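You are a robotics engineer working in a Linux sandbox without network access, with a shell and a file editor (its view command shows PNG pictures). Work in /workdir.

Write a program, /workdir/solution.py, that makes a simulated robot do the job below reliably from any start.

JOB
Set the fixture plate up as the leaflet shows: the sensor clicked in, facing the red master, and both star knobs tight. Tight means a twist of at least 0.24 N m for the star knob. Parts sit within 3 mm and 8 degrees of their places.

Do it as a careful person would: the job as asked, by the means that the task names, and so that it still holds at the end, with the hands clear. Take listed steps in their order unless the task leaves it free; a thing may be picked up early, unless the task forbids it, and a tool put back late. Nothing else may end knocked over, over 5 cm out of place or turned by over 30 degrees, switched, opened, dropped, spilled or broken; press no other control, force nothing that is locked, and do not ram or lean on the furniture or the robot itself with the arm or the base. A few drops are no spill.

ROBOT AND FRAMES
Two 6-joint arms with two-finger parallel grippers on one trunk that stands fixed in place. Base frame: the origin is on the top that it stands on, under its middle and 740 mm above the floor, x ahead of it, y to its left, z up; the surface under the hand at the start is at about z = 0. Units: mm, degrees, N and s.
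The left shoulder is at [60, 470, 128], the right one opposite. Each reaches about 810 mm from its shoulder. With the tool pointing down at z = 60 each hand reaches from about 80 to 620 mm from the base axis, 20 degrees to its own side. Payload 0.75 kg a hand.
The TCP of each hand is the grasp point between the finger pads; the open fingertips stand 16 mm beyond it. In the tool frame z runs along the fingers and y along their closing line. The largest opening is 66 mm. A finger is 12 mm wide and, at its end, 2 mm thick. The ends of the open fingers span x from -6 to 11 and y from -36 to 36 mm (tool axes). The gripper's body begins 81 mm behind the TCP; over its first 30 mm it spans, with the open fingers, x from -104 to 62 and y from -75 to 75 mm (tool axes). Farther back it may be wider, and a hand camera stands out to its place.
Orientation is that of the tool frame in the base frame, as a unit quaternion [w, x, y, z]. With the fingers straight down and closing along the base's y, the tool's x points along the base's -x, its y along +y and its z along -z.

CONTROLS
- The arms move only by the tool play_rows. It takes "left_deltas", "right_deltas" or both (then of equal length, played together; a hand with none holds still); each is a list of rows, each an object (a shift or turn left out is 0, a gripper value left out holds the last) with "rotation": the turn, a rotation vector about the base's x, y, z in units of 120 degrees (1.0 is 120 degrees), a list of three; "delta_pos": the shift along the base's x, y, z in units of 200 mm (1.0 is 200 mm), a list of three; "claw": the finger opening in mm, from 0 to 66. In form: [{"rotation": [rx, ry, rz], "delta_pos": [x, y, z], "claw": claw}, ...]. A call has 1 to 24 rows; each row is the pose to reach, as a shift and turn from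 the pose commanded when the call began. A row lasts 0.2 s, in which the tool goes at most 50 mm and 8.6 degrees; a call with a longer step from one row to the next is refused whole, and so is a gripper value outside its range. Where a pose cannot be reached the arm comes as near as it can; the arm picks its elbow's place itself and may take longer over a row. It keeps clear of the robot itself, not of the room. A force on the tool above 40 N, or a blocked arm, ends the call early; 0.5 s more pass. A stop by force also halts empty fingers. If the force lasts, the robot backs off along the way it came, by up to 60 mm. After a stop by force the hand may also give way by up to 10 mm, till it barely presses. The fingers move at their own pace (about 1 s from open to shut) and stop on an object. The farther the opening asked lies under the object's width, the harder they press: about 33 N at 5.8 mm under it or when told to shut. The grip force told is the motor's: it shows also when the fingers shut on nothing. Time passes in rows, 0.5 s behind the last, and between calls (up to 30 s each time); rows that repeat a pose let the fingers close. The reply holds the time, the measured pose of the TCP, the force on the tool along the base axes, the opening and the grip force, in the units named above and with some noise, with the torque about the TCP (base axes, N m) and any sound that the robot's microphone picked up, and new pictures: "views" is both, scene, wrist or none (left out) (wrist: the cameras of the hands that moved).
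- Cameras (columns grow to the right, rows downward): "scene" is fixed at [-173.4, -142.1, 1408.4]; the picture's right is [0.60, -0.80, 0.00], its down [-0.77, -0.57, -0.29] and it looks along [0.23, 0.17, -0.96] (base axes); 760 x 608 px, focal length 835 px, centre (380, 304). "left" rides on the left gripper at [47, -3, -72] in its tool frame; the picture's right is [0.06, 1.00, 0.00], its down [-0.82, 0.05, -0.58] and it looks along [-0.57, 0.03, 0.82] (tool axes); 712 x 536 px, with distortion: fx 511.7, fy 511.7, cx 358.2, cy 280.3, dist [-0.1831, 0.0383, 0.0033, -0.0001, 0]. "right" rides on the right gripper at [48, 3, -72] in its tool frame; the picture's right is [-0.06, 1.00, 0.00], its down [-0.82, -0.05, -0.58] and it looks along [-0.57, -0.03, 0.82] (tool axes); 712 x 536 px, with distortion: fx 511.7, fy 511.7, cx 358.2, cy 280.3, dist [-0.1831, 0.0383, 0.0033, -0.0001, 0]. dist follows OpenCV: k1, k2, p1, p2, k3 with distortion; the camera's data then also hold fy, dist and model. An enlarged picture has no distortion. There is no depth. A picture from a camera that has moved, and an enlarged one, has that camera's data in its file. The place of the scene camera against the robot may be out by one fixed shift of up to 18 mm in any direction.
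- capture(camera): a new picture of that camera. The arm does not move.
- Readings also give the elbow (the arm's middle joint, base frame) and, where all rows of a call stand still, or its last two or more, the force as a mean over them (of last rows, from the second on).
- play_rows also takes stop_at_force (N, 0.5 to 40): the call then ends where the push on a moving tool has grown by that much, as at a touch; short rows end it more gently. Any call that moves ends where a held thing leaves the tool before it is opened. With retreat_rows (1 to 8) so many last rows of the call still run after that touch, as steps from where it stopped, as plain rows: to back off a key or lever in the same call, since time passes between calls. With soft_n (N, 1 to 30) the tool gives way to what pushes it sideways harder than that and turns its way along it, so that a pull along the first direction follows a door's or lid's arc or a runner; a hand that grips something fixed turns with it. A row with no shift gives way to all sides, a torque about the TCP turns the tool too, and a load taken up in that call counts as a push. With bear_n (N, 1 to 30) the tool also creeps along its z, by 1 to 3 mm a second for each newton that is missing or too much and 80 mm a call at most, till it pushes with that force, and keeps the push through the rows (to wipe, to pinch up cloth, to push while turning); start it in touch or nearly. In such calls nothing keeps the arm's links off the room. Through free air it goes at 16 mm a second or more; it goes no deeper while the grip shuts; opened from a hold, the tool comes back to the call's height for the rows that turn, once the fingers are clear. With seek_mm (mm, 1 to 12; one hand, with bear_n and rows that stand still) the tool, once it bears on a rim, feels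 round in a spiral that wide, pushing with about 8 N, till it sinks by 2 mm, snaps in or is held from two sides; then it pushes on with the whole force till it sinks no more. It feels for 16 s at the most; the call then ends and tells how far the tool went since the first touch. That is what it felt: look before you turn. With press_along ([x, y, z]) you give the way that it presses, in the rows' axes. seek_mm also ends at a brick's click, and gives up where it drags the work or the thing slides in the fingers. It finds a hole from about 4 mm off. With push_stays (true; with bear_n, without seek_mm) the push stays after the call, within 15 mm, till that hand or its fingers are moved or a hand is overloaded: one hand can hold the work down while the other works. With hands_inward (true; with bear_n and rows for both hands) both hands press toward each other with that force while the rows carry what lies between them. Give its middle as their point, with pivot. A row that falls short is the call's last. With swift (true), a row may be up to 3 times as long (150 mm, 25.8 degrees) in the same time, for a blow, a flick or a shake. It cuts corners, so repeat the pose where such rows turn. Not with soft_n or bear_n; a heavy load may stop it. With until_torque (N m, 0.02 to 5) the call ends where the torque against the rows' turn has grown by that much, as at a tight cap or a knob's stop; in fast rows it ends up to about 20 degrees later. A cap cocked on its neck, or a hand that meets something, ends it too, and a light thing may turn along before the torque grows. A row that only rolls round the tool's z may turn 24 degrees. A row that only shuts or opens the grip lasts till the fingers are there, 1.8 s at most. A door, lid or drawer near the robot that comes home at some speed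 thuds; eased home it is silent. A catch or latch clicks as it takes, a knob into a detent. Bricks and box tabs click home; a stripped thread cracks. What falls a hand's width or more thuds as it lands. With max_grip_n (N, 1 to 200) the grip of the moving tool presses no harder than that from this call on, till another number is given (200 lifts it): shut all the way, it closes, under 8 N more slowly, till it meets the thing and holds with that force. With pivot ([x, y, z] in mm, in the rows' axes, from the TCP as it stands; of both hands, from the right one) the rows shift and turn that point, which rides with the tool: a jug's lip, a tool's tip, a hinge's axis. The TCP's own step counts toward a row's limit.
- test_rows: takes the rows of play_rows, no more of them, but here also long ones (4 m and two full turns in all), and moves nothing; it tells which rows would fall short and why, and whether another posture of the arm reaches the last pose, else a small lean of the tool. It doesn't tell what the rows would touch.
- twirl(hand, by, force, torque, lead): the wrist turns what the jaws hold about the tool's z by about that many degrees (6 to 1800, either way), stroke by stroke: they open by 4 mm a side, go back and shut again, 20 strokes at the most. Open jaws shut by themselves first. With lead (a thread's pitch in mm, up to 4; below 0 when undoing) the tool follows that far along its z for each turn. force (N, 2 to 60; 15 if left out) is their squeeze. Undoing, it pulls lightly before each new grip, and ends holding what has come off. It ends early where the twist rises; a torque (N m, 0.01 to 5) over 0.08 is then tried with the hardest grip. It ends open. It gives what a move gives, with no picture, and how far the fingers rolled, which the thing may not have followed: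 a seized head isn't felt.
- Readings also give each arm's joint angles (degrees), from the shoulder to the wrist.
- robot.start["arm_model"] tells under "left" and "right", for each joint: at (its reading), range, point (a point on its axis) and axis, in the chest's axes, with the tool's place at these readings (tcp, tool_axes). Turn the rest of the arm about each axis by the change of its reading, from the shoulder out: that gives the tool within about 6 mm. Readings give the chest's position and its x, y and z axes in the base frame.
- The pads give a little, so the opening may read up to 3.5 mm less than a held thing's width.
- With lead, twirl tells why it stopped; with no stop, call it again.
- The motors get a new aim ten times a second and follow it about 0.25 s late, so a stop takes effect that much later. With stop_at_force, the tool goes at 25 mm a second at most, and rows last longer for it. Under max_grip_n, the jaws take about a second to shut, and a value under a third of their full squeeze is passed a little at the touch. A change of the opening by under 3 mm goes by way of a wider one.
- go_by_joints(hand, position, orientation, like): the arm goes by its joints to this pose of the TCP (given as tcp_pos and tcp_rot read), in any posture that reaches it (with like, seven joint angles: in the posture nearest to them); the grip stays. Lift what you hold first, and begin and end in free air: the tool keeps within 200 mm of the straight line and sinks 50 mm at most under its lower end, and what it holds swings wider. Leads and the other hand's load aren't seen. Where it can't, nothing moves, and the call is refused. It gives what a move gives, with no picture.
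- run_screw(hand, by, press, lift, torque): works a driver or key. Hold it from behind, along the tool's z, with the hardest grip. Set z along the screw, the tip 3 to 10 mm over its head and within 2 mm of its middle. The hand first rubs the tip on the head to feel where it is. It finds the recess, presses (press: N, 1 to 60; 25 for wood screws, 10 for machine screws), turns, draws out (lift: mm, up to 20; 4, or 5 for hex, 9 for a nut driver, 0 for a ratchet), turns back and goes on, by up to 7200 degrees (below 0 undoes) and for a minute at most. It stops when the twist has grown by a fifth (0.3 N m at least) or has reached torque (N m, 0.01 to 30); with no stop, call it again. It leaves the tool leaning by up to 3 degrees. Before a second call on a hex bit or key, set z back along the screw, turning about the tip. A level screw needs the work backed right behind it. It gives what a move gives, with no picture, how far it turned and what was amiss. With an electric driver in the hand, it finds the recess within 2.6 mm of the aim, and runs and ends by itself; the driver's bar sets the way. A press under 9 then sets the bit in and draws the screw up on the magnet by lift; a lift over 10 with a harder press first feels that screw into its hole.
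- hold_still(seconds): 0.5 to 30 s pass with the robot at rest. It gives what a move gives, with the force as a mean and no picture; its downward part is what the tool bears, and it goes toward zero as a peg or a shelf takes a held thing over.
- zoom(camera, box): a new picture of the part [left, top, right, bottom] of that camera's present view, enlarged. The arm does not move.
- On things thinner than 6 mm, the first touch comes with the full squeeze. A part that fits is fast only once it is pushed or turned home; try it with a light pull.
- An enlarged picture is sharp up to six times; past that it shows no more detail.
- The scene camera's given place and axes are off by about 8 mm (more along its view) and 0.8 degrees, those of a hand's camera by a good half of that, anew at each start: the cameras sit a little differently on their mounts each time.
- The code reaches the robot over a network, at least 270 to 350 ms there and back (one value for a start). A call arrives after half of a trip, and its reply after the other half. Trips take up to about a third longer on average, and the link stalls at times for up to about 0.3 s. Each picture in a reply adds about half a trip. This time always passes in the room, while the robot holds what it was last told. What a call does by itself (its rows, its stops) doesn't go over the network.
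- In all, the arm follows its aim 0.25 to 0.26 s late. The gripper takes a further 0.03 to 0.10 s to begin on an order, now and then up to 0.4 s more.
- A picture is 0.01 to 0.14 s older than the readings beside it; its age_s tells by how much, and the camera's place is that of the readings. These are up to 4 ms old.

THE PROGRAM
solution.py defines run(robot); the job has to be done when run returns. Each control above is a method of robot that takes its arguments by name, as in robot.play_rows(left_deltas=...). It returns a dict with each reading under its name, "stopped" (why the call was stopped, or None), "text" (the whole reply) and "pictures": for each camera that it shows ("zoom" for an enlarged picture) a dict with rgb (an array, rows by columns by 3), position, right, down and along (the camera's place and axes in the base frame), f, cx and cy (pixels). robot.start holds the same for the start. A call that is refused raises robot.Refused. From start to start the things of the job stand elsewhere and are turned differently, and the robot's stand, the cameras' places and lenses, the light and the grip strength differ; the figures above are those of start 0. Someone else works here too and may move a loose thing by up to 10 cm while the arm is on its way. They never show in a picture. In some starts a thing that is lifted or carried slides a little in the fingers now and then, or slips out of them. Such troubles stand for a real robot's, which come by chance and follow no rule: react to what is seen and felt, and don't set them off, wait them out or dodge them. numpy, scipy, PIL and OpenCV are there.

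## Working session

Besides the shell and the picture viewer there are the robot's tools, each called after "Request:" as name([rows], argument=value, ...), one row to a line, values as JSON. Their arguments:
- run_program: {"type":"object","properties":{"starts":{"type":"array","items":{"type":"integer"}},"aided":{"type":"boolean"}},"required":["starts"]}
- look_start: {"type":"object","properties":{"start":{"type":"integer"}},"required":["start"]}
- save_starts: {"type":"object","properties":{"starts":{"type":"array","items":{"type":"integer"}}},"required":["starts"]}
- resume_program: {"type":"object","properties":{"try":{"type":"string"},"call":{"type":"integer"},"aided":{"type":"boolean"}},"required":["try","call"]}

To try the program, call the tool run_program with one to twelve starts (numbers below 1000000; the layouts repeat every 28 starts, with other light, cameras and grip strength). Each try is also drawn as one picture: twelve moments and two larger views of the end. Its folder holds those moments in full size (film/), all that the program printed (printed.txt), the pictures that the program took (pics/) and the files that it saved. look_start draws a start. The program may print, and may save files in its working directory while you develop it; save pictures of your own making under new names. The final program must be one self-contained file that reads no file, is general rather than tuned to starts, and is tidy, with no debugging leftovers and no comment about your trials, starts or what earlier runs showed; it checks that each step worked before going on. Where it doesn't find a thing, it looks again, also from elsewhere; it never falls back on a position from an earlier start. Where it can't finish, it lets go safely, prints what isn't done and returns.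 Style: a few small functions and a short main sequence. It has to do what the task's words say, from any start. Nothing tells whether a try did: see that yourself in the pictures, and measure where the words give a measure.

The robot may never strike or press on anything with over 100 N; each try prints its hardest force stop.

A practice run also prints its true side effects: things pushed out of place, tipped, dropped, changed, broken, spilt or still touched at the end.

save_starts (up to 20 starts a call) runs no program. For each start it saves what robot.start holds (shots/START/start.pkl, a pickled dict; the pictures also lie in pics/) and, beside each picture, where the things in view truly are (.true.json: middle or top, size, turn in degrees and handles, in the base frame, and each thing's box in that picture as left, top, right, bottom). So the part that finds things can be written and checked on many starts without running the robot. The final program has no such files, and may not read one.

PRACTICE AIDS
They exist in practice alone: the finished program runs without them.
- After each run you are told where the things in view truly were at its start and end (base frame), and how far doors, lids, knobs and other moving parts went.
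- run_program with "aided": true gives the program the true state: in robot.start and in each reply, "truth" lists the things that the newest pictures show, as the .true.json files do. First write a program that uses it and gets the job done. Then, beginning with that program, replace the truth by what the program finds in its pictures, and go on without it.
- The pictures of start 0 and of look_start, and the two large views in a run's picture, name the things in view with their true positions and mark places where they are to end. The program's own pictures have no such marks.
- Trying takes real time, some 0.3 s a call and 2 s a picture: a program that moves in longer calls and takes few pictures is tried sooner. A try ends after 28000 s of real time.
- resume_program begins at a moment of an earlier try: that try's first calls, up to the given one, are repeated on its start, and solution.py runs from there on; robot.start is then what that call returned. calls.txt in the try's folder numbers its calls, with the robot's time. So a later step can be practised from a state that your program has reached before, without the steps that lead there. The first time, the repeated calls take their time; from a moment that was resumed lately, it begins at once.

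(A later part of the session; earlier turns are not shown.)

```bash
cd /workdir && ls && ls src dev && wc -l src/*.py && cat dev/build.sh && cat src/a_core.py src/b_kin.py
```

```text
dev
pics
runs
shots
solution.py
src
start0
tmp
dev:
base0.py
base1.py
build.sh
cal1.py
cal2.py
cal3.py
cal4.py
cal5.py
fake.py
kin0.py
lag.py
lib.py
logger.py
meas.py
meas2.py
meas3.py
meas4.py
meas5.py
meas6.py
mkstate.py
mont.py
photo.py
r_out.py
r_survey.py
r_try.py
show.py
state.py
t_ba.py
t_ba2.py
t_ba3.py
t_ba4.py
t_cal.py
t_cal2.py
t_col.py
t_find.py
t_leaf.py
t_list.py
t_look.py
t_path.py
t_plan.py
t_play.py
t_show.py
t_why.py
tab.py
trace.py
truth.py
tune.py
vw.py
vz.py
x_hyst.py
x_knob.py

src:
a_core.py
b_kin.py
c_shape.py
d_models.py
d_parts.py
e_view.py
f_arm.py
g_room.py
h_calibrate.py
i_survey.py
j_colours.py
k_search.py
m_plan.py
m_zclose.py
n_handle.py
o_main.py
  104 src/a_core.py
   53 src/b_kin.py
  119 src/c_shape.py
   32 src/d_models.py
  128 src/d_parts.py
  133 src/e_view.py
  163 src/f_arm.py
  114 src/g_room.py
  128 src/h_calibrate.py
   46 src/i_survey.py
   38 src/j_colours.py
  225 src/k_search.py
  163 src/m_plan.py
   98 src/m_zclose.py
  200 src/n_handle.py
  112 src/o_main.py
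 1856 total
#!/bin/bash
cd /workdir; cat src/*.py "$@" > solution.py; python3 -c "import solution"
"""Sets up the housing fixture plate as its leaflet shows.

Lengths are in mm and angles in degrees. A pose is a 4 x 4 matrix in the base frame.
"""
import functools
import itertools
from dataclasses import dataclass

import cv2
import numpy as np
from scipy.linalg import block_diag
from scipy.optimize import least_squares
from scipy.spatial import ConvexHull
from scipy.spatial.transform import Rotation

X, Y, Z = np.eye(3)
UP = Z
HANDS = ("left", "right")


class Trouble(Exception):
    """A step did not work; the message says what was seen or felt."""


class Impossible(Exception):
    """The job cannot go on; the message says why."""


# ---------------------------------------------------------------- poses

def shift(x=0.0, y=0.0, z=0.0):
    x, y, z = np.broadcast_arrays(x, y, z)
    out = np.tile(np.eye(4), x.shape + (1, 1))
    out[..., :3, 3] = np.stack([x, y, z], -1)
    return out


def turn(axis, degrees):
    i, j = {"x": (1, 2), "y": (2, 0), "z": (0, 1)}[axis]
    angle = np.radians(degrees)
    out = np.tile(np.eye(4), np.shape(angle) + (1, 1))
    out[..., i, i] = out[..., j, j] = np.cos(angle)
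    out[..., j, i], out[..., i, j] = np.sin(angle), -np.sin(angle)
    return out


def pose(position, rotation_vector=(0, 0, 0)):
    out = shift(*position)
    out[:3, :3] = Rotation.from_rotvec(rotation_vector, degrees=True).as_matrix()
    return out


def turn_onto(direction, goal):
    return pose((0, 0, 0), Rotation.align_vectors([goal], [direction])[0].as_rotvec(degrees=True))


def inverse(frame):
    return np.linalg.inv(frame)


def apply(frame, points):
    return points @ np.swapaxes(frame[..., :3, :3], -1, -2) + (
        frame[..., None, :3, 3] if frame.ndim > 2 else frame[:3, 3])


def norm(vectors):
    return np.linalg.norm(vectors, axis=-1)


def unit(vectors):
    return vectors / (norm(vectors)[..., None] + 1e-12)


def difference(goal, frame):
    """The shift and the turn, in base axes, that take frame to goal."""
    spin = Rotation.from_matrix(goal[:3, :3] @ frame[:3, :3].T).as_rotvec(degrees=True)
    return goal[:3, 3] - frame[:3, 3], spin


def moved(frame, by=(0, 0, 0), spin=(0, 0, 0)):
    """The frame shifted and turned about its own origin, in base axes."""
    out = pose(frame[:3, 3] + by, spin)
    out[:3, :3] = out[:3, :3] @ frame[:3, :3]
    return out


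def raised(frame, height):
    return shift(z=height) @ frame


def wrap(angle, period=360.0):
    return (angle + period / 2) % period - period / 2


def heading(frame):
    return np.degrees(np.arctan2(frame[..., 1, 0], frame[..., 0, 0]))


def lean(frame):
    """The angle between the frame's z and the vertical."""
    return np.degrees(np.arccos(np.clip(frame[..., 2, 2], -1, 1)))


TOOL_DOWN = turn("y", 180)


# ---------------------------------------------------------------- kinematics

UPPER_ARM, FOREARM, WRIST_TO_TCP = np.array([59.55, 300.0]), 300.0, 199.8
JOINT_LOW = np.array([-170, -95, 32, -160, 15, -168])
JOINT_HIGH = np.array([170, 65, 165, 160, 120, 168])
EASY_ELBOW = 52  # with a straighter elbow, the arm's lag can take its aim out of reach
# Spread of an arm's errors: joint zeros, camera shift, camera turn, foot shift, links, skew of axes, foot tilt.
ERROR_SPREAD = np.r_[1.5, 1, 1, 3, 3, 3, [4] * 3, [0.45] * 3, [2] * 3, [0.7] * 2, [0.1] * 4, [0.3] * 2]
NO_ERRORS = np.zeros(len(ERROR_SPREAD))


def chain(shoulder, joints, errors=NO_ERRORS):
    """The frames of the elbow, the wrist and the tool at these joint angles."""
    q = np.moveaxis(joints + errors[:6], -1, 0)
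    foot, links, skew, tilt = np.split(errors[12:], [3, 5, 9])
    elbow = (shift(*(shoulder + foot)) @ turn("x", tilt[0]) @ turn("y", tilt[1]) @ turn("z", q[0])
             @ turn("x", skew[0]) @ turn("y", q[1]) @ shift(UPPER_ARM[0], 0, UPPER_ARM[1] + links[0]))
    wrist = elbow @ turn("x", skew[1]) @ turn("y", q[2]) @ shift(z=FOREARM + links[1])
    tool = (wrist @ turn("z", q[3]) @ turn("x", skew[2]) @ turn("y", q[4]) @ turn("x", skew[3])
            @ turn("z", q[5]) @ shift(z=WRIST_TO_TCP))
    return elbow, wrist, tool


def solve_joints(shoulder, tool):
    """The joint angles, elbow up, of an arm without errors. Too far a pose gives a straight arm."""
    wrist = tool[..., :3, 3] - WRIST_TO_TCP * tool[..., :3, 2] - shoulder
    out, upper = norm(wrist[..., :2]), norm(UPPER_ARM)
    crank = np.arctan2(*UPPER_ARM)
    bend = np.arccos(np.clip((norm(wrist) ** 2 - upper ** 2 - FOREARM ** 2) / (2 * upper * FOREARM), -1, 1))
    rise = np.arctan2(out, wrist[..., 2]) - np.arctan2(FOREARM * np.sin(bend), upper + FOREARM * np.cos(bend))
    q1, q2, q3 = np.degrees([np.arctan2(wrist[..., 1], wrist[..., 0]), rise - crank, bend + crank])
    rest = turn("y", -q2 - q3) @ turn("z", -q1) @ tool
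    q4, q5, q6 = np.degrees([np.arctan2(rest[..., 1, 2], rest[..., 0, 2]),
                             np.arccos(np.clip(rest[..., 2, 2], -1, 1)),
                             np.arctan2(rest[..., 2, 1], -rest[..., 2, 0])])
    return np.stack([q1, q2, q3, q4, q5, q6], -1)


def joint_room(joints):
    """How many degrees the nearest joint is from its limit."""
    return np.minimum(joints - JOINT_LOW, JOINT_HIGH - joints).min(-1)


def read_pose(reply, hand):
    w, x, y, z = reply[hand + "_tcp_rot"]
    return pose(reply[hand + "_tcp_pos"], Rotation.from_quat([x, y, z, w]).as_rotvec(degrees=True))


def camera_pose(picture):
    axes = Rotation.from_matrix(np.array([picture["right"], picture["down"], picture["along"]]).T)
    return pose(picture["position"], axes.as_rotvec(degrees=True))
```

```bash
cd /workdir && cat src/f_arm.py src/n_handle.py
```

```text
# ---------------------------------------------------------------- arms

OPEN = 66


@dataclass(eq=False)
class Part:
    kind: Kind
    pose: np.ndarray = None  # None while it is carried, or while its place is not known
    seat: np.ndarray = None  # its place on the plate, once it is in it
    fast: bool = False  # whether it has clicked in, or is screwed tight
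    lost_at: np.ndarray = None  # where it was last known to be, if it has gone missing

    @property
    def middle(self):
        return apply(self.pose, self.kind.shape.middle)

    def lose(self):
        self.lost_at, self.pose, self.seat = self.pose, None, None


@dataclass
class Load:
    """A part in a hand: its pose in the tool's frame, and the fingers' opening when they took it."""
    part: Part
    in_hand: np.ndarray
    width: float


class Arm:
    """One arm. It reads its poses with errors; the poses that go in and out of here are true ones."""

    def __init__(self, robot, hand):
        start = robot.start
        self.robot, self.hand = robot, hand
        self.shoulder = np.add(start["chest position"], start["arm_model"][hand]["point"][1])
        self.mount = inverse(read_pose(start, hand)) @ camera_pose(start["pictures"][hand])
        self.errors = NO_ERRORS
        self.load = self.wood = self.open_view = None
        self.note(start)

    def note(self, reply):
        self.read, self.width = read_pose(reply, self.hand), reply[self.hand + "_width"]
        self.joints = solve_joints(self.shoulder, self.read)

    def call(self, control, **arguments):
        """Runs one of the robot's controls, and checks that the hand still has what it carries."""
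        before, load = self.tool, self.load
        try:
            reply = getattr(self.robot, control)(**arguments)
        except self.robot.Refused as refusal:
            raise Trouble(f"{control} was refused: {refusal}") from None
        self.note(reply)
        if load and load.part.kind is SENSOR and "snap" in reply["text"]:
            load.part.fast = True
        if load and self.width < load.width - 4.5:
            load.part.lost_at, self.load = before @ load.in_hand, None
            raise Trouble(f"the {load.part.kind.name} has left the {self.hand} hand")
        return reply

    @property
    def tool(self):
        return chain(self.shoulder, self.joints, self.errors)[2]

    def camera(self, joints, errors):
        return chain(self.shoulder, joints, errors)[2] @ moved(self.mount, errors[6:9], errors[9:12])

    def joints_for(self, tool):
        aim = tool
        for _ in range(5):
            joints = solve_joints(self.shoulder, aim)
            aim = aim @ inverse(chain(self.shoulder, joints, self.errors)[2]) @ tool
        return joints

    def rough_joints(self, tool):
        return solve_joints(self.shoulder + self.errors[12:15], tool) - self.errors[:6]

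    def readings_at(self, tools):
        return chain(self.shoulder, self.joints_for(np.array(tools)))[2]

    def rows(self, readings, claw):
        """One row for each reading. They count from where the hand is, so its lag is made up for."""
        rows = [{"delta_pos": (by / 200).tolist(), "rotation": (spin / 120).tolist()}
                for by, spin in (difference(aim, self.read) for aim in readings)]
        if claw is not None:
            rows[0]["claw"] = float(claw)
        return {self.hand + "_deltas": rows}

    def may_go_to(self, tool, opening):
        """Whether the robot, which keeps clear of its own body, lets the hand have this pose."""
        return "no clear posture" not in self.robot.test_rows(**self.rows(self.readings_at([tool]), opening))["text"]

    def play_readings(self, readings, claw=None, **options):
        reply = self.call("play_rows", **self.rows(readings, claw), **options)
        if reply["stopped"] and not options.keys() & {"bear_n", "until_torque"}:
            raise Trouble(f"the {self.hand} arm was stopped: {reply['stopped']}")
        return reply

    def play(self, tools, claw=None, **options):
        return self.play_readings(self.readings_at(tools), claw, **options)

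    def stay(self, rows, claw=None, **options):
        return self.play_readings([self.read] * rows, claw, **options)

    def roll(self, by, axis, **options):
        """Turns the wrist about an axis, as read. The same axis there and back keeps the tool from wandering."""
        angles = np.linspace(0, by, int(abs(by) / 20) + 2)[1:]
        return self.play_readings([moved(self.read, spin=angle * axis) for angle in angles], **options)

    def line(self, goal, step=40.0):
        by, spin = difference(goal, self.tool)
        count = int(max(norm(by) / step, norm(spin) / 7)) + 1
        return [moved(self.tool, by * share, spin * share) for share in np.arange(1, count + 1) / count]

    def joint_path(self, stops):
        legs = [np.linspace(a, b, int((np.abs(b - a) / [1.5, 1.5, 2, 4, 3, 4]).max()) + 2)[1:]
                for a, b in zip(stops, stops[1:])]
        return chain(self.shoulder, np.vstack([stops[0], *legs]), self.errors)[2]

    def follow(self, path, claw=None):
        """Goes along a path of closely spaced poses. Tells whether it got to the end."""
        path = self.readings_at(path)
        while len(path):
            rows, last = [], self.read
            while len(path) and len(rows) < 24:
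                steps = [difference(there, last) for there in path[:12]]
                lengths = [max(norm(by) / 47, norm(spin) / 8.2) for by, spin in steps]
                count = [length > 1 for length in lengths + [2]].index(True)
                last = path[count - 1] if count else moved(last, *np.array(steps[0]) / lengths[0])
                rows.append(last)
                path = path[count:]
            self.play_readings(rows, claw)
            if np.greater(norm(np.array(difference(last, self.read))), (45, 15)).any():
                return False
        return True

    def bend_elbow(self):
        """Gets a stretched arm back into a posture from which rows can move it."""
        joints = self.joints + np.array([0, -0.6, 1, 0, 0, 0]) * (EASY_ELBOW - self.joints[2])
        joints = np.clip(joints, JOINT_LOW + 10, JOINT_HIGH - 10)
        reading = chain(self.shoulder, joints)[2]
        self.call("go_by_joints", hand=self.hand, position=reading[:3, 3].tolist(),
                  orientation=np.roll(Rotation.from_matrix(reading[:3, :3]).as_quat(), 1).tolist(),
                  like=np.insert(joints, 2, 0).tolist())

    def look(self):
        """A picture from the hand's camera with the arm at rest."""
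        picture = self.stay(1, views="wrist")["pictures"][self.hand]
        joints = solve_joints(self.shoulder, camera_pose(picture) @ inverse(self.mount))
        view = View(picture, self.camera(joints, self.errors))
        view.arm, view.joints, view.opening = self, joints, self.width
        return place_view(view)


def place_view(view):
    """Gives a view its camera's pose by the arm's errors, and masks the fingers in it."""
    arm = view.arm
    view.pose = arm.camera(view.joints, arm.errors)
    tool = chain(arm.shoulder, view.joints, arm.errors)[2]
    view.blind = view.border | cv2.dilate(view.outline(fingers(round(view.opening)), tool), np.ones((9, 9)))
    return view


# ---------------------------------------------------------------- handling parts

DOWN = [0, 0, -1]
KNOB_TWIST = 0.35  # N m
THREAD_PITCH = 1.25
KNOB_OPENING = 44  # lets the fingers pass round its lobes
WRIST_END = 152


def creep(arm, goal, tolerance=0.7):
    """Brings the tool to a goal nearby in ever shorter steps, as the joints stick and slip."""
    way = arm.tool[:3, 3] - goal[:3, 3]
    for left in (24, 12, 6, 3, 1.5, 0, 0, 0, 0):
        if left < 0.7 * norm(way):
            aim = moved(goal, unit(way) * left)
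            if left < 3 and norm(difference(goal, arm.tool)[1]) < 1.2:
                aim[:3, :3] = arm.tool[:3, :3]
            arm.play(arm.line(aim, 12))
            if not left and norm(difference(goal, arm.tool)[0]) < tolerance:
                return


def widest(room, part, tool, width):
    """How far the fingers open beside a part: well clear of it, if the things round it allow."""
    for opening in np.minimum(width + SPARE + np.array([12, 8, 4]), OPEN):
        if room.space(fingers(round(opening)), tool[None], [part], 4)[0] > 3.5:
            return opening
    return min(width + SPARE, OPEN)


def back_off(arm, tool):
    """Draws the open fingers back along themselves, starting from the given pose."""
    arm.play(tool @ shift(z=-np.array([0, 6, 15, 27, 40, STAND_OFF])))


def reach_for(room, move):
    """Brings the open fingers round the part. Gives the pose that the tool is meant to have there."""
    arm, part = move.arm, move.part
    part.pose, tool = move.start, move.start @ move.hold
    room.travel(arm, tool @ shift(z=-STAND_OFF), widest(room, part, tool, move.width))
    sight(room, move)
    arm.play(arm.line(part.pose @ move.hold @ shift(z=-30)))
    sight(room, move)
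    creep(arm, part.pose @ move.hold)
    return part.pose @ move.hold


def take(room, move):
    """Picks the part up."""
    arm, part, tool = move.arm, move.part, reach_for(room, move)
    opening = arm.width
    arm.stay(6, 0)
    if not -3.5 < arm.width - move.width < 2:
        width = arm.width
        arm.stay(3, min(opening, OPEN))
        back_off(arm, tool)
        raise Trouble(f"the fingers shut to {width} mm on the {part.kind.name}")
    off = apply(inverse(arm.tool), tool[:3, 3]) * [1, 0, 1]
    arm.load, part.pose = Load(part, shift(*off) @ inverse(move.hold), arm.width), None
    arm.play(arm.line(raised(arm.tool, 38), 12))


def line_up(room, move):
    """Brings the load over its end and measures both. Gives the tool's pose with the load at its end."""
    arm, load, height = move.arm, move.arm.load, move.part.kind.entry * move.final + 14
    arm.play(arm.line(raised(move.end, height) @ inverse(load.in_hand)))
    view = arm.look()
    measure_load(arm, view)
    slip = plate_in(room, view) @ inverse(room.plate) if move.final else np.eye(4)
    tool = move.end @ inverse(load.in_hand)
    if joint_room(arm.joints_for(tool)) < -1 or room.hand_space(tool[None], load.width)[0] < -2.5:
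        raise Trouble(f"the {load.part.kind.name} has slid too far in the fingers")
    return slip @ tool


def let_go(room, arm):
    tool, load = arm.tool, arm.load
    load.part.pose, arm.load = load.part.kind.settled(tool @ load.in_hand), None
    arm.stay(3, widest(room, load.part, tool, load.width + 1))
    back_off(arm, tool)


def put_down(room, move):
    creep(move.arm, line_up(room, move))
    let_go(room, move.arm)


def press_home(arm, goal):
    """Presses the load into its seat, feeling for the way in if it bears on a rim. Tells whether it got there."""
    part = arm.load.part
    for force, seek in ((12, {}), (12, {"seek_mm": 4}), (20, {"seek_mm": 2}), (26, {})):
        arm.stay(4 if seek else 12, bear_n=force, press_along=DOWN, **seek)
        short = arm.tool[2, 3] - goal[2, 3]
        if part.fast or (part.kind is not SENSOR and short < 3):
            return True
        if seek and short > part.kind.entry - 3:
            break
    return False


def insert(room, move):
    arm, part = move.arm, move.part
    for _ in range(3):
        goal = line_up(room, move)
        creep(arm, raised(goal, part.kind.entry + 1.5), 0.5)
        if press_home(arm, goal):
            let_go(room, arm)
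            if not part.fast:
                check_seated(room, move)
            return
        arm.play(arm.line(raised(arm.tool, goal[2, 3] + part.kind.entry + 10 - arm.tool[2, 3]), 5))
    raise Trouble(f"the {part.kind.name} does not go in")


def start_thread(room, move):
    """Sets the knob on its stud and turns it till a light pull no longer lifts it."""
    arm = move.arm
    for _ in range(3):
        goal = line_up(room, move)
        creep(arm, raised(goal, KNOB.entry + 1.5), 0.5)
        arm.stay(6, bear_n=4, press_along=DOWN)
        begin, axis = arm.joints[5], arm.read[:3, 2]
        if arm.roll(WRIST_END - begin, axis, bear_n=4, press_along=DOWN, until_torque=0.3)["stopped"]:
            arm.roll(begin - arm.joints[5], axis)
        height = arm.tool[2, 3]
        arm.stay(12, bear_n=4, press_along=UP.tolist())
        if arm.tool[2, 3] < height + 6:
            move.part.pose, arm.load = arm.tool @ arm.load.in_hand, None
            return
        arm.roll(begin - arm.joints[5], axis)
    raise Trouble("the star knob does not catch its thread")


def wind_back(arm, middle, axis):
    """Opens the fingers round a knob, and rolls the wrist back by whole lobes."""
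    arm.stay(1, KNOB_OPENING, max_grip_n=200)
    arm.roll(-60 * ((arm.joints[5] + WRIST_END + 10) // 60), axis)
    upright = shift(*middle) @ turn("z", heading(arm.tool @ TOOL_DOWN)) @ TOOL_DOWN
    if np.greater(norm(np.array(difference(upright, arm.tool))), (3.5, 2.5)).any():
        creep(arm, upright, 3)


def tighten(move):
    """Runs a knob down its stud with a light grip, and then twists it tight."""
    arm, knob, tool = move.arm, move.part, move.end @ move.hold
    middle, axis = np.r_[knob.pose[:2, 3], tool[2, 3] + 4], arm.readings_at([tool])[0, :3, 2]
    try:
        for _ in range(min(5, int(knob.pose[2, 3] - move.end[2, 3] - 0.7))):
            wind_back(arm, middle, axis)
            arm.stay(2, 0, max_grip_n=12)
            if arm.width < move.width - 6:
                knob.lose()
                raise Trouble("the fingers miss the star knob on its stud")
            knob.pose = raised(knob.pose, -1)
            if arm.roll(WRIST_END - arm.joints[5], axis, until_torque=0.2)["stopped"]:
                break
        for _ in range(6):
            wind_back(arm, middle, axis)
            reply = arm.call("twirl", hand=arm.hand, by=540, lead=THREAD_PITCH, torque=KNOB_TWIST)
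            if "torque asked for" in (reply["stopped"] or ""):
                knob.pose, knob.fast = move.end, True
                return
        raise Trouble("the star knob does not get tight")
    finally:
        arm.stay(2, KNOB_OPENING, max_grip_n=200)
        back_off(arm, arm.tool)


def carry_out(room, move):
    """Takes the part, and brings it to its seat or to its stop on the way."""
    arm, part = move.arm, move.part
    screwing = move.final and part.kind is KNOB
    if screwing and is_on_stud(part, move.end):
        reach_for(room, move)
    else:
        if screwing:
            ends = move.end @ turn("z", np.arange(0, 360, 5))
            move.end = ends[np.abs(arm.joints_for(ends @ move.hold)[:, 5] + WRIST_END - 4).argmin()]
        take(room, move)
        room.travel(arm, raised(move.end, part.kind.entry * move.final + 25) @ inverse(arm.load.in_hand))
        (start_thread if screwing else insert if move.final else put_down)(room, move)
    if screwing:
        tighten(move)
        check_seated(room, move)


def put_aside(room, arm):
    """Puts the load down on a free spot, in the rest that suits the way it is held."""
    part, hold = arm.load.part, inverse(arm.load.in_hand)
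    ends = (np.array(rests_at(part.kind, free_spots(room, part)))[:, None] @ part.kind.symmetries).reshape(-1, 4, 4)
    costs = posture_costs(arm, ends @ hold) + np.where(apply(ends @ hold, fingers(0).corners)[..., 2].min(1) > -1, 0, 99)
    for end in ends[costs.argsort()[:40]]:
        if room.hand_space((end @ hold)[None], arm.load.width + SPARE)[0] > 0:
            room.travel(arm, raised(end, 30) @ hold)
            creep(arm, raised(end, 3) @ hold)
            arm.stay(5, bear_n=2, press_along=DOWN)
            return let_go(room, arm)
    raise Trouble(f"there is no room to put the {part.kind.name} down")
```

```bash
cd /workdir && cat src/d_parts.py src/m_zclose.py src/o_main.py src/g_room.py
```

```text
# ---------------------------------------------------------------- the parts

@dataclass(eq=False)
class Kind:
    """A kind of part. Its frame is the one that it has on the plate, with the origin on its seat."""
    name: str
    shape: Shape
    colours: str  # its main colour, then others that show on it
    undersides: list  # directions that can point down when it rests on the table
    grips: list = ()  # where the fingers can take it: middle, closing direction, width, cost
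    entry: float = 12  # how far over its seat it begins to go in
    turns: int = 1  # how many turns about its z leave it looking the same
    flip: np.ndarray = None  # a turn end for end that leaves it looking the same
    twin: np.ndarray = None  # a turn that leaves it looking nearly the same
    plain: list = ()  # points of its main colour, where its twin has another

    def symmetries(self):
        turns = turn("z", np.arange(self.turns) * 360 / self.turns)
        return turns if self.flip is None else np.vstack([turns, self.flip @ turns])

    def rests(self):
        """Its poses on the table with its middle over the origin, upright first."""
        normals, out = ConvexHull(self.shape.corners).equations[:, :3], []
        for side in self.undersides:
            face = normals[(normals @ side).argmax()]
            frame = turn_onto(side if self.turns == ROUND else face, -UP)
            middle = apply(frame, self.shape.middle)
            out.append(shift(-middle[0], -middle[1], -apply(frame, self.shape.corners)[:, 2].min()) @ frame)
        return np.array(out)

    def rest_like(self, where):
        """The exact pose on the table that comes close to this one, or None."""
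        if self.turns == ROUND and 10 < lean(where) < 170:
            where = where @ turn("z", np.degrees(np.arctan2(-where[2, 1], -where[2, 0])))
        for same, rest in itertools.product(where @ self.symmetries, self.rests):
            middle, height = apply(same, self.shape.middle), apply(rest, self.shape.middle)[2]
            if same[2, :3] @ rest[2, :3] > np.cos(np.radians(6)) and abs(middle[2] - height) < 3.5:
                return shift(*middle[:2]) @ turn("z", heading(same @ inverse(rest))) @ rest
        return None

    def settled(self, where):
        rest = self.rest_like(where)
        return where if rest is None else rest


ROUND = 24


def stem(end, base, chamfer):
    """A peg of 8 mm from height base to its chamfered end."""
    return turned((4, base), (4, end + chamfer * np.sign(base - end)), (2.75, end))


def locator(name, colour, web):
    solids = [box(-12, 1, -12, 22, 0, 21), box(1, 22, -12, 1, 0, 21),
              np.vstack([oblong(-12, 1, -12, 9.5, 21), oblong(-12, -1.5, -12, 9.5, 24)]),
              np.vstack([oblong(-1.5, 9.5, -12, 1, 21), oblong(-1.5, 9.5, -12, -1.5, 24)])]
    grips = [((5, -5.5, 11), X, 34, 0), ((-5.5, 5, 11), Y, 34, 0), ((-4, -4, 12), Z, 24, 1)]
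    if web:
        solids.append(np.vstack([prism([(1, 1), (side, 1), (1, side)], 0, top) for side, top in ((13, 17), (11, 20))]))
    along_leg = 20 if web else 13
    grips += [((-5.5, along_leg, 12), X, 13, along_leg / 3), ((along_leg, -5.5, 12), Y, 13, along_leg / 3)]
    holes = [ring(3.2, z, x, y)[::way] for x, y in ((15, -5.5), (-5.5, 15)) for z, way in ((21, 1), (0, -1))]
    return Kind(name, Shape([Solid(corners) for corners in solids], holes), colour, [-Z, Z, -X, -Y, X + Y], grips,
                entry=11, twin=pose((0, 0, 24), 180 * unit(X + Y)))


PIN = Kind("rest pin", Shape([Solid(turned((8, 0), (8, 11), (7.3, 12))), Solid(stem(-12, 0, 1.3))]),
           "brass", [-Z, Z, X], [((0, 0, 6), Y, 16, 0), ((0, 0, 9), Y, 16, 1), ((0, 0, -6), Y, 8, 1)], turns=ROUND)
POST = Kind("heel post",
            Shape([Solid(turned((8.3, 0), (9, 1.2), (9, 30.8), (8.3, 32))), Solid(stem(-11, 0, 2)),
                   Solid(stem(43, 32, 2))]),
            "light dark", [-Z, X], [((0, 0, 18), Y, 18, 0), ((0, 0, 26), Y, 18, 1)],
            turns=ROUND, flip=shift(z=32) @ turn("y", 180))
ORANGE = locator("orange corner locator", "orange", web=True)
BLUE = locator("blue corner locator", "blue", web=False)
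HOLDER = Kind("sensor holder",
              Shape([Solid(box(-12, 12, -25, 25, 0, 16, 2)), Solid(box(8.5, 11.5, -14, 14, 16, 27.3))],
                    [ring(3.3, z, 0, y)[::way] for y in (19, -19) for z, way in ((16, 1), (0, -1))]
                    + [oblong(-6.9, 6.9, -12.4, 12.4, 16)]),
              "dark light", [-Z, X, -X, Y, -Y, Z - X / 2], [((0, 0, 9), X, 24, 0), ((0, 0, 9), Y, 50, 0.5)],
              entry=11, twin=turn("z", 180))
SENSOR = Kind("sensor",
              Shape([Solid(box(-6.5, 6.5, -12, 12, 0, 33.2, 1)), Solid(turned((4, 33.2), (4, 40.6), (3.4, 41.2))),
                     Solid(box(-2, 2, -10, -6, 33.2, 34.4))],
                    [np.array([(-6.5, 8, 13), (-6.5, -8, 13), (-6.5, -8, 25), (-6.5, 8, 25)])]),
              "green light dark red orange", [-Z, X, -X, Y, -Y],
              [((0, 0, 26), Y, 24, 0), ((0, 0, 18), Y, 24, 0), ((0, 0, 28), X, 13, 1), ((3, 0, 27), Y, 24, 1),
               ((-3, 0, 27), Y, 24, 1)],
              twin=turn("z", 180), plain=[(0, 8, 33.6), (6.7, 3, 19), (6.7, -3, 19)])
MASTER = Kind("master",
              Shape([Solid(prism([(-40, 40), (-40, -51), (-36, -55), (36, -55), (40, -51), (40, 51), (36, 55),
                                  (-25, 55)], 0, 19.6)),
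                     Solid(turned((8, 19.6), (8, 32))), Solid(turned((14, 32), (14, 50), (12, 52)))],
                    [oblong(-34, -22.5, -23, 23, 19.6)], step=3),
              "red orange dark light", [-Z],
              [((0, 0, 42), turn("z", angle)[:3, 0], 28, 0) for angle in range(0, 180, 15)], twin=turn("z", 180))
STRAP = Kind("clamp strap",
             Shape([Solid(prism([(-40, -9), (-38, -11), (16, -11), (36, -6), (36, 6), (16, 11), (-38, 11), (-40, 9)],
                                0, 11.9))],
                   [ring(4.6, z, x)[::way] for x in (0, -30) for z, way in ((11.9, 1), (0, -1))]),
             "dark light", [-Z, Y],
             [((-8, 0, 8), Y, 22, 0), ((-25, 0, 8), Y, 22, 1), ((8, 0, 8), Y, 22, 1), ((-15, 0, 6), Z, 12, 1)], entry=20)
LOBE = prism([*ring(3.5, x=12.5, sides=12)[[-2, -1, 0, 1, 2], :2], (10.75, 6.2), (6, 3), (6, -3), (10.75, -6.2)], 12.3, 24)
KNOB = Kind("star knob",
            Shape([Solid(turned((8.5, 0), (8.5, 12.3))), Solid(turned((12.8, 12.3), (12.8, 24)))]
                  + [Solid(apply(turn("z", angle), LOBE)) for angle in range(0, 360, 60)], [ring(7, 25.3)]),
            "dark red light", [-Z, Z, Y], [((0, 0, 19), Y, 28, 0), ((0, 0, 6), Y, 17, 2)], entry=8, turns=6)
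RACK = Kind("pin rack", Shape([Solid(box(-100, 100, -22, 22, 0, 17, 2))], step=4), "light dark", [-Z], turns=2)
KINDS_BY_CLARITY = [RACK, MASTER, ORANGE, BLUE, SENSOR, PIN, STRAP, HOLDER, KNOB, POST]
LEAFLET = Shape([Solid(np.vstack([oblong(-6, 193, -212, 212), oblong(147, 193, -212, 212, 265)]))], step=10)

# The leaflet's steps: what goes where on the plate.
STEPS = [
    [(PIN, shift(x, y)) for x, y in ((24, 42), (-24, 42), (0, -42))],
    [(ORANGE, shift(-41.5, 56.5) @ turn("z", 270))]
    + [(BLUE, shift(41.5 * x, 56.5 * y) @ turn("z", yaw)) for x, y, yaw in ((-1, -1, 0), (1, -1, 90), (1, 1, 180))],
    [(HOLDER, shift(62))],
    [(SENSOR, shift(62, 0, 5))],
    [(POST, shift(0, y)) for y in (102, -102)],
    [(MASTER, shift(z=12))],
    [(STRAP, shift(0, 72 * side, 32) @ turn("z", -90 * side)) for side in (1, -1)],
    [(KNOB, shift(0, y, 44)) for y in (72, -72)],
]


# ---------------------------------------------------------------- measuring from close by

CLOSE_UP = (20, 12, 8, 5, 3, 2, 2)  # pixels within which edges are sought, round by round
SURE = 0.37  # the score from which a fit is believed


def fit_close(shape, start, strays, view, spread, **options):
    """Fits a shape in a close view, and from the stray poses as well unless that is clearly right."""
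    fits = [fit_edges(shape, start, [view], spread, CLOSE_UP, **options)]
    if fits[0].score < 0.6:
        fits += [fit_edges(shape, stray, [view], spread, CLOSE_UP, **options) for stray in strays]
    return max(fits, key=lambda fit: fit.score + 0.04 * (fit is fits[0]))


def sight(room, move):
    """Measures the part that is to be taken. It has to lie about as the move was planned for."""
    part, kind, view = move.part, move.part.kind, move.arm.look()
    spread = [3, 3, 3, 6, 6, 6] if kind.rest_like(part.pose) is None else [3, 3, 1, 1, 1, 4]
    near = room.near(part.pose, [part])
    fit = fit_close(kind.shape, part.pose, [moved(part.pose, by) for by in ring(6, sides=6)], view, spread,
                    blockers=near)
    for where in look_alikes(kind, fit.pose):
        other = fit_edges(kind.shape, where, [view], spread, CLOSE_UP, blockers=near)
        if likeness(kind, other, [view]) > likeness(kind, fit, [view]) + 0.03:
            fit = other
    if fit.score < SURE:
        part.lose()
        raise Trouble(f"the {kind.name} is not seen where it was")
    part.pose = fit.pose
    if np.greater(mismatch(kind, fit.pose, move.start), (9, 10)).any():
        part.pose = kind.settled(fit.pose)
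        raise Trouble(f"the {kind.name} lies otherwise than it seemed")


def measure_load(arm, view):
    """Measures how the part sits between the fingers; it may have slid or swung there."""
    load, axes = arm.load, arm.tool[:3, :3]
    strays = [arm.tool @ shift(x, 0, z) @ turn("y", swing) @ load.in_hand
              for x, z, swing in itertools.product((-4, 0, 4), (0, 4, 8), (-15, 0, 15))]
    fit = fit_close(load.part.kind.shape, arm.tool @ load.in_hand, strays, view, [2, 0.4, 1.5, 0.7, 3, 0.7], axes=axes)
    if fit.score < SURE - 0.07:
        raise Trouble(f"the {load.part.kind.name} does not sit in the fingers as it was taken")
    load.in_hand = inverse(arm.tool) @ fit.pose


@functools.lru_cache(maxsize=2)
def assembly(seated):
    """The plate with these parts on it, as one shape."""
    solids = [Solid(apply(part.seat, solid.corners)) for part in seated for solid in part.kind.shape.solids]
    marks = [apply(part.seat, mark) for part in seated for mark in part.kind.shape.marks]
    return Shape(PLATE.solids + solids, PLATE.marks + marks, step=3)


def plate_in(room, view):
    """The plate's pose as this close view has it, which makes up for what is left of the arm's errors."""
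    seated, arm = tuple(part for part in room.parts if part.seat is not None), view.arm
    hiding = [(shape, at) for shape, at in room.near(room.plate, seated) if shape is not PLATE]
    if arm.load:
        hiding.append((arm.load.part.kind.shape, arm.tool @ arm.load.in_hand))
    fit = fit_close(assembly(seated), room.plate, [moved(room.plate, by) for by in ring(4, sides=4)], view,
                    [1.5, 1.5, 0.7, 0.2, 0.2, 0.3], blockers=hiding)
    return fit.pose if fit.score > 0.3 else room.plate


def is_in_place(kind, where, place):
    if kind is KNOB:
        place = place @ turn("z", heading(where) - heading(place))
    return np.less(mismatch(kind, where, place), (2.8, 6)).all()


def is_on_stud(knob, place):
    return norm(knob.pose[:2, 3] - place[:2, 3]) < 3 and lean(knob.pose) < 8 and knob.pose[2, 3] > place[2, 3] - 3


def check_seated(room, move):
    """Looks whether the part that was let go sits in its seat."""
    part, kind, view = move.part, move.part.kind, move.arm.look()
    place = plate_in(room, view) @ inverse(room.plate) @ move.end
    fit = fit_close(kind.shape, place, settlings(kind, raised(place, 5)), view, [1.5, 1.5, 3, 2, 2, 2],
                    blockers=room.near(move.end, [part]))
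    if fit.score < SURE or not is_in_place(kind, fit.pose, place):
        part.lose()
        raise Trouble(f"the {kind.name} is not seen in its seat")


def check_step(room):
    """Looks over the plate. A part that no longer shows in its seat counts as missing."""
    views = survey(room, [], apply(room.plate, grid((-60, -110), (70, 110), 15, 20).reshape(-1, 3)), 2)
    for part in room.parts:
        if part.seat is not None and not part.fast and views:
            fit = fit_edges(part.kind.shape, part.pose, views, [1, 1, 1, 1, 1, 1], (4, 3, 2, 1.5),
                            blockers=room.near(part.pose, [part]), slack=1.0)
            if fit.samples > 80 and fit.score < 0.25:
                part.lose()
                assembly.cache_clear()
                raise Trouble(f"a {part.kind.name} is no longer seen in its seat")


# ---------------------------------------------------------------- the job

MOST_TRIES = 18  # for one more part to get into its seat


def open_seats(room, step):
    return [(kind, seat) for kind, seat in step if not any(part.seat is seat for part in room.parts)]


def loose_parts(room, kind):
    return [part for part in room.parts if part.kind is kind and part.seat is None and part.pose is not None]


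def make_room(room, parts):
    """A move that takes a loose neighbour away from one of these parts, or None."""
    others = [other for other in room.parts
              if other.seat is None and other.pose is not None and other.kind is not RACK and other not in parts]
    for distance, other in sorted(((min(norm(other.middle - part.middle) for part in parts), other)
                                   for other in others), key=lambda pair: pair[0]):
        if distance < 130:
            spots = [spot for spot in free_spots(room, other) if all(norm(spot - part.middle) > 130 for part in parts)]
            move = plan_move(room, [other], rests_at(other.kind, spots)) if spots else None
            if move:
                move.final = False
                return move
    return None


def fill_a_seat(room, seats):
    """Brings a part to one of these seats, or a stage nearer to it."""
    kind = seats[0][0]
    seats = [seat for other, seat in seats if other is kind]
    if not loose_parts(room, kind):
        find_missing(room)
    parts = loose_parts(room, kind)
    if not parts:
        raise Impossible(f"a {kind.name} was not found")
    goals = [room.plate @ seat for seat in seats]
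    for part, (seat, goal) in itertools.product(parts, zip(seats, goals)):
        if is_in_place(kind, part.pose, goal) and (part.fast or kind not in (SENSOR, KNOB)):
            part.pose, part.seat = goal, seat
            return
        if kind is KNOB and is_on_stud(part, goal):
            parts, goals = [part], [goal]
            break
    move = best_move(room, parts, goals) or make_room(room, parts)
    if not move:
        raise Impossible(f"no arm can bring a {kind.name} to its seat")
    carry_out(room, move)
    if move.final:
        seat = min(seats, key=lambda seat: mismatch(kind, room.plate @ seat, move.end)[0])
        move.part.pose, move.part.seat = room.plate @ seat, seat


def recover(room):
    """Frees the hands after a trouble, and looks for what has gone missing."""
    for arm in room.arms:
        if arm.load:
            put_aside(room, arm)
    if room.working:
        tool = room.working.tool
        find_missing(room, tool[:3, 3] + STAND_OFF * tool[:3, 2])


def set_up(room):
    """Takes the leaflet's steps in their order, and checks each before the next."""
    most_seated, tries, checked, troubled = 0, 0, 0, False
    while tries < MOST_TRIES:
        done = next((i for i, step in enumerate(STEPS) if open_seats(room, step)), len(STEPS))
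        try:
            if troubled:
                recover(room)
                troubled = False
            elif done > checked:
                check_step(room)
                checked = done
            elif done < len(STEPS):
                checked = done
                fill_a_seat(room, open_seats(room, STEPS[done]))
            else:
                return
        except Trouble as trouble:
            print(f"Step {min(done + 1, len(STEPS))}: {trouble}.")
            room.failures += [arm.tool for arm in room.arms if arm is room.working]
            troubled = True
        seated = sum(part.seat is not None for part in room.parts)
        most_seated, tries = max(seated, most_seated), 0 if seated > most_seated else tries + 1
    raise Impossible("too much has gone wrong")


def clear_hands(room):
    for arm in sorted(room.arms, key=lambda arm: arm is not room.working):
        try:
            if arm.load:
                put_aside(room, arm)
            room.park(arm)
        except Trouble as trouble:
            print(f"Clearing the hands: {trouble}.")


def run(robot):
    room = Room(robot)
    try:
        get_bearings(room)
        set_up(room)
    except (Trouble, Impossible) as reason:
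        print(f"Stopped: {reason}.")
    clear_hands(room)
    left = [kind.name for step in STEPS for kind, _ in open_seats(room, step)]
    print("Not done: " + ", ".join(left) + "." if left else "The fixture is set up.")


# ---------------------------------------------------------------- getting about

class Room:
    """What stands on the table, and the ways that the arms can take between those things."""

    def __init__(self, robot):
        self.arms = [Arm(robot, hand) for hand in HANDS]
        self.robot_parts = [(TRUNK, np.eye(4))] + [(ARM_FOOT, shift(*arm.shoulder[:2])) for arm in self.arms]
        self.fixed = [(UNSEEN, np.eye(4))]
        self.plate = None
        self.parts = [Part(kind) for step in STEPS for kind, _ in step] + [Part(RACK)]
        self.working = None
        self.failures = []  # poses of a tool at which something went wrong
        self.random = np.random.default_rng(0)

    def obstacles(self, without=()):
        return self.robot_parts + self.fixed + [(part.kind.shape, part.pose) for part in self.parts
                                                if part not in without and part.pose is not None]

    def near(self, where, without=()):
        """What stands round a pose, and may hide a part of what is there."""
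        return [(shape, at) for shape, at in self.obstacles(without)
                if norm(apply(at, shape.middle) - where[:3, 3]) < shape.radius + 100]

    def missing(self):
        carried = [arm.load.part for arm in self.arms if arm.load]
        return [part for part in self.parts if part.pose is None and part not in carried]

    def space(self, shape, poses, without=(), cap=25.0):
        """The room, up to cap, that a shape has at each of these poses; the table does not count."""
        return np.min([gap(shape, poses, *other, cap) for other in self.obstacles(without)], 0)

    def hand_space(self, tools, opening, without=(), cap=20.0):
        """The room for the hand at each of these poses. Its body needs more than its fingers."""
        body = np.minimum(self.space(GRIPPER_BODY, tools, without, cap + 5),
                          apply(tools, GRIPPER_BODY.corners)[..., 2].min(1))
        return np.minimum(body - 5, self.space(fingers(round(opening)), tools, without, cap))

    def is_free(self, arm, path, opening):
        """Whether a path keeps well clear of everything; at its ends it may be as close as they are."""
        room = np.minimum(self.hand_space(path, opening), path[:, 2, 3] - 20)
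        if arm.load:
            shape, poses = arm.load.part.kind.shape, path @ arm.load.in_hand
            room = np.min([room, self.space(shape, poses), apply(poses, shape.corners)[..., 2].min(1)], 0)
        gone = np.cumsum(np.r_[0, norm(np.diff(path[:, :3, 3], axis=0))])
        needed = np.minimum(room[0] + 0.15 * gone, room[-1] + 0.15 * (gone[-1] - gone)) - 3
        return (room > np.minimum(needed, 16)).all()

    def paths(self, arm, goal):
        """Ways to the goal by the joints: the direct one, then ever higher and wider ones."""
        start, end = arm.joints, arm.joints_for(goal)
        yield arm.joint_path([start, end])
        for attempt in range(200):
            stops = [arm.joints_for(raised(tool, (25, 50, 90, 140)[attempt % 4])) for tool in (arm.tool, goal)]
            stops.insert(1, np.mean(stops, 0))
            stray = self.random.normal(size=(3, 6)) * [0.1, 0.3, 0.3, 0.1, 0.3, 0.1] * min(attempt // 4 * 8, 80)
            stops = np.clip(stops + stray * [[0.4], [1], [0.4]], JOINT_LOW, JOINT_HIGH)
            straight = np.maximum(min(EASY_ELBOW, start[2], end[2]) - stops[:, 2:3], 0)
            stops += straight * [0, -0.5, 1, 0, 0, 0]
            yield arm.joint_path([start, *stops, end])

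    def travel(self, arm, goal, claw=None):
        """Takes the hand through free air to the goal; the other arm makes way first."""
        if self.working not in (None, arm):
            self.park(self.working)
        for first in range(3):
            if arm.joints[2] < JOINT_LOW[2] - 4:
                arm.bend_elbow()
            paths = itertools.islice(self.paths(arm, goal), 8 * first, None)
            path = next((path for path in paths if self.is_free(arm, path, max(arm.width, claw or 0))), None)
            if path is None:
                break
            self.working = arm
            if arm.follow(path[1:], claw):
                return
        raise Trouble(f"the {arm.hand} arm finds no way to {goal[:3, 3].round()}")

    def park(self, arm):
        side = np.sign(arm.shoulder[1])
        self.working = arm
        self.travel(arm, shift(arm.shoulder[0] + 290, arm.shoulder[1] + 30 * side, 230) @ TOOL_DOWN)
        self.working = None

    def viewpoints(self, arm, targets, distances, count=600, steepest=40):
        """Random free poses from which the arm's camera sees one of the targets above its fingers."""
        draw = self.random.uniform
        axes = (turn("z", draw(-180, 180, count)) @ turn("y", 47 - draw(0, steepest, count))
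                @ turn("x", draw(-20, 20, count)) @ TOOL_DOWN)
        back = arm.mount[:3, 3] + np.outer(draw(*distances, count), unit(arm.mount[:3, :3] @ [0, -0.22, 1]))
        tools = shift(*self.random.choice(targets, count).T) @ axes @ shift(*-back.T)
        joints = arm.joints_for(tools)
        tools = tools[(joint_room(joints) > 4) & (joints[:, 2] > EASY_ELBOW)]
        return tools[self.hand_space(tools, OPEN) > 15] if len(tools) else tools

    def look_from(self, arm, tool):
        """A picture from this pose, or from as near to it as the arm gets."""
        try:
            self.travel(arm, tool, OPEN)
        except Trouble as trouble:
            print(f"Looking round: {trouble}.")
        arm.open_view = arm.look()
        return arm.open_view


def travel_order(arm, tools):
    """The poses in an order that keeps the joints' way short."""
    joints, here, left = arm.joints_for(np.array(tools)), arm.joints, list(range(len(tools)))
    while left:
        nearest = min(left, key=lambda i: np.abs(joints[i] - here).max())
        left.remove(nearest)
        here = joints[nearest]
        yield tools[nearest]
```

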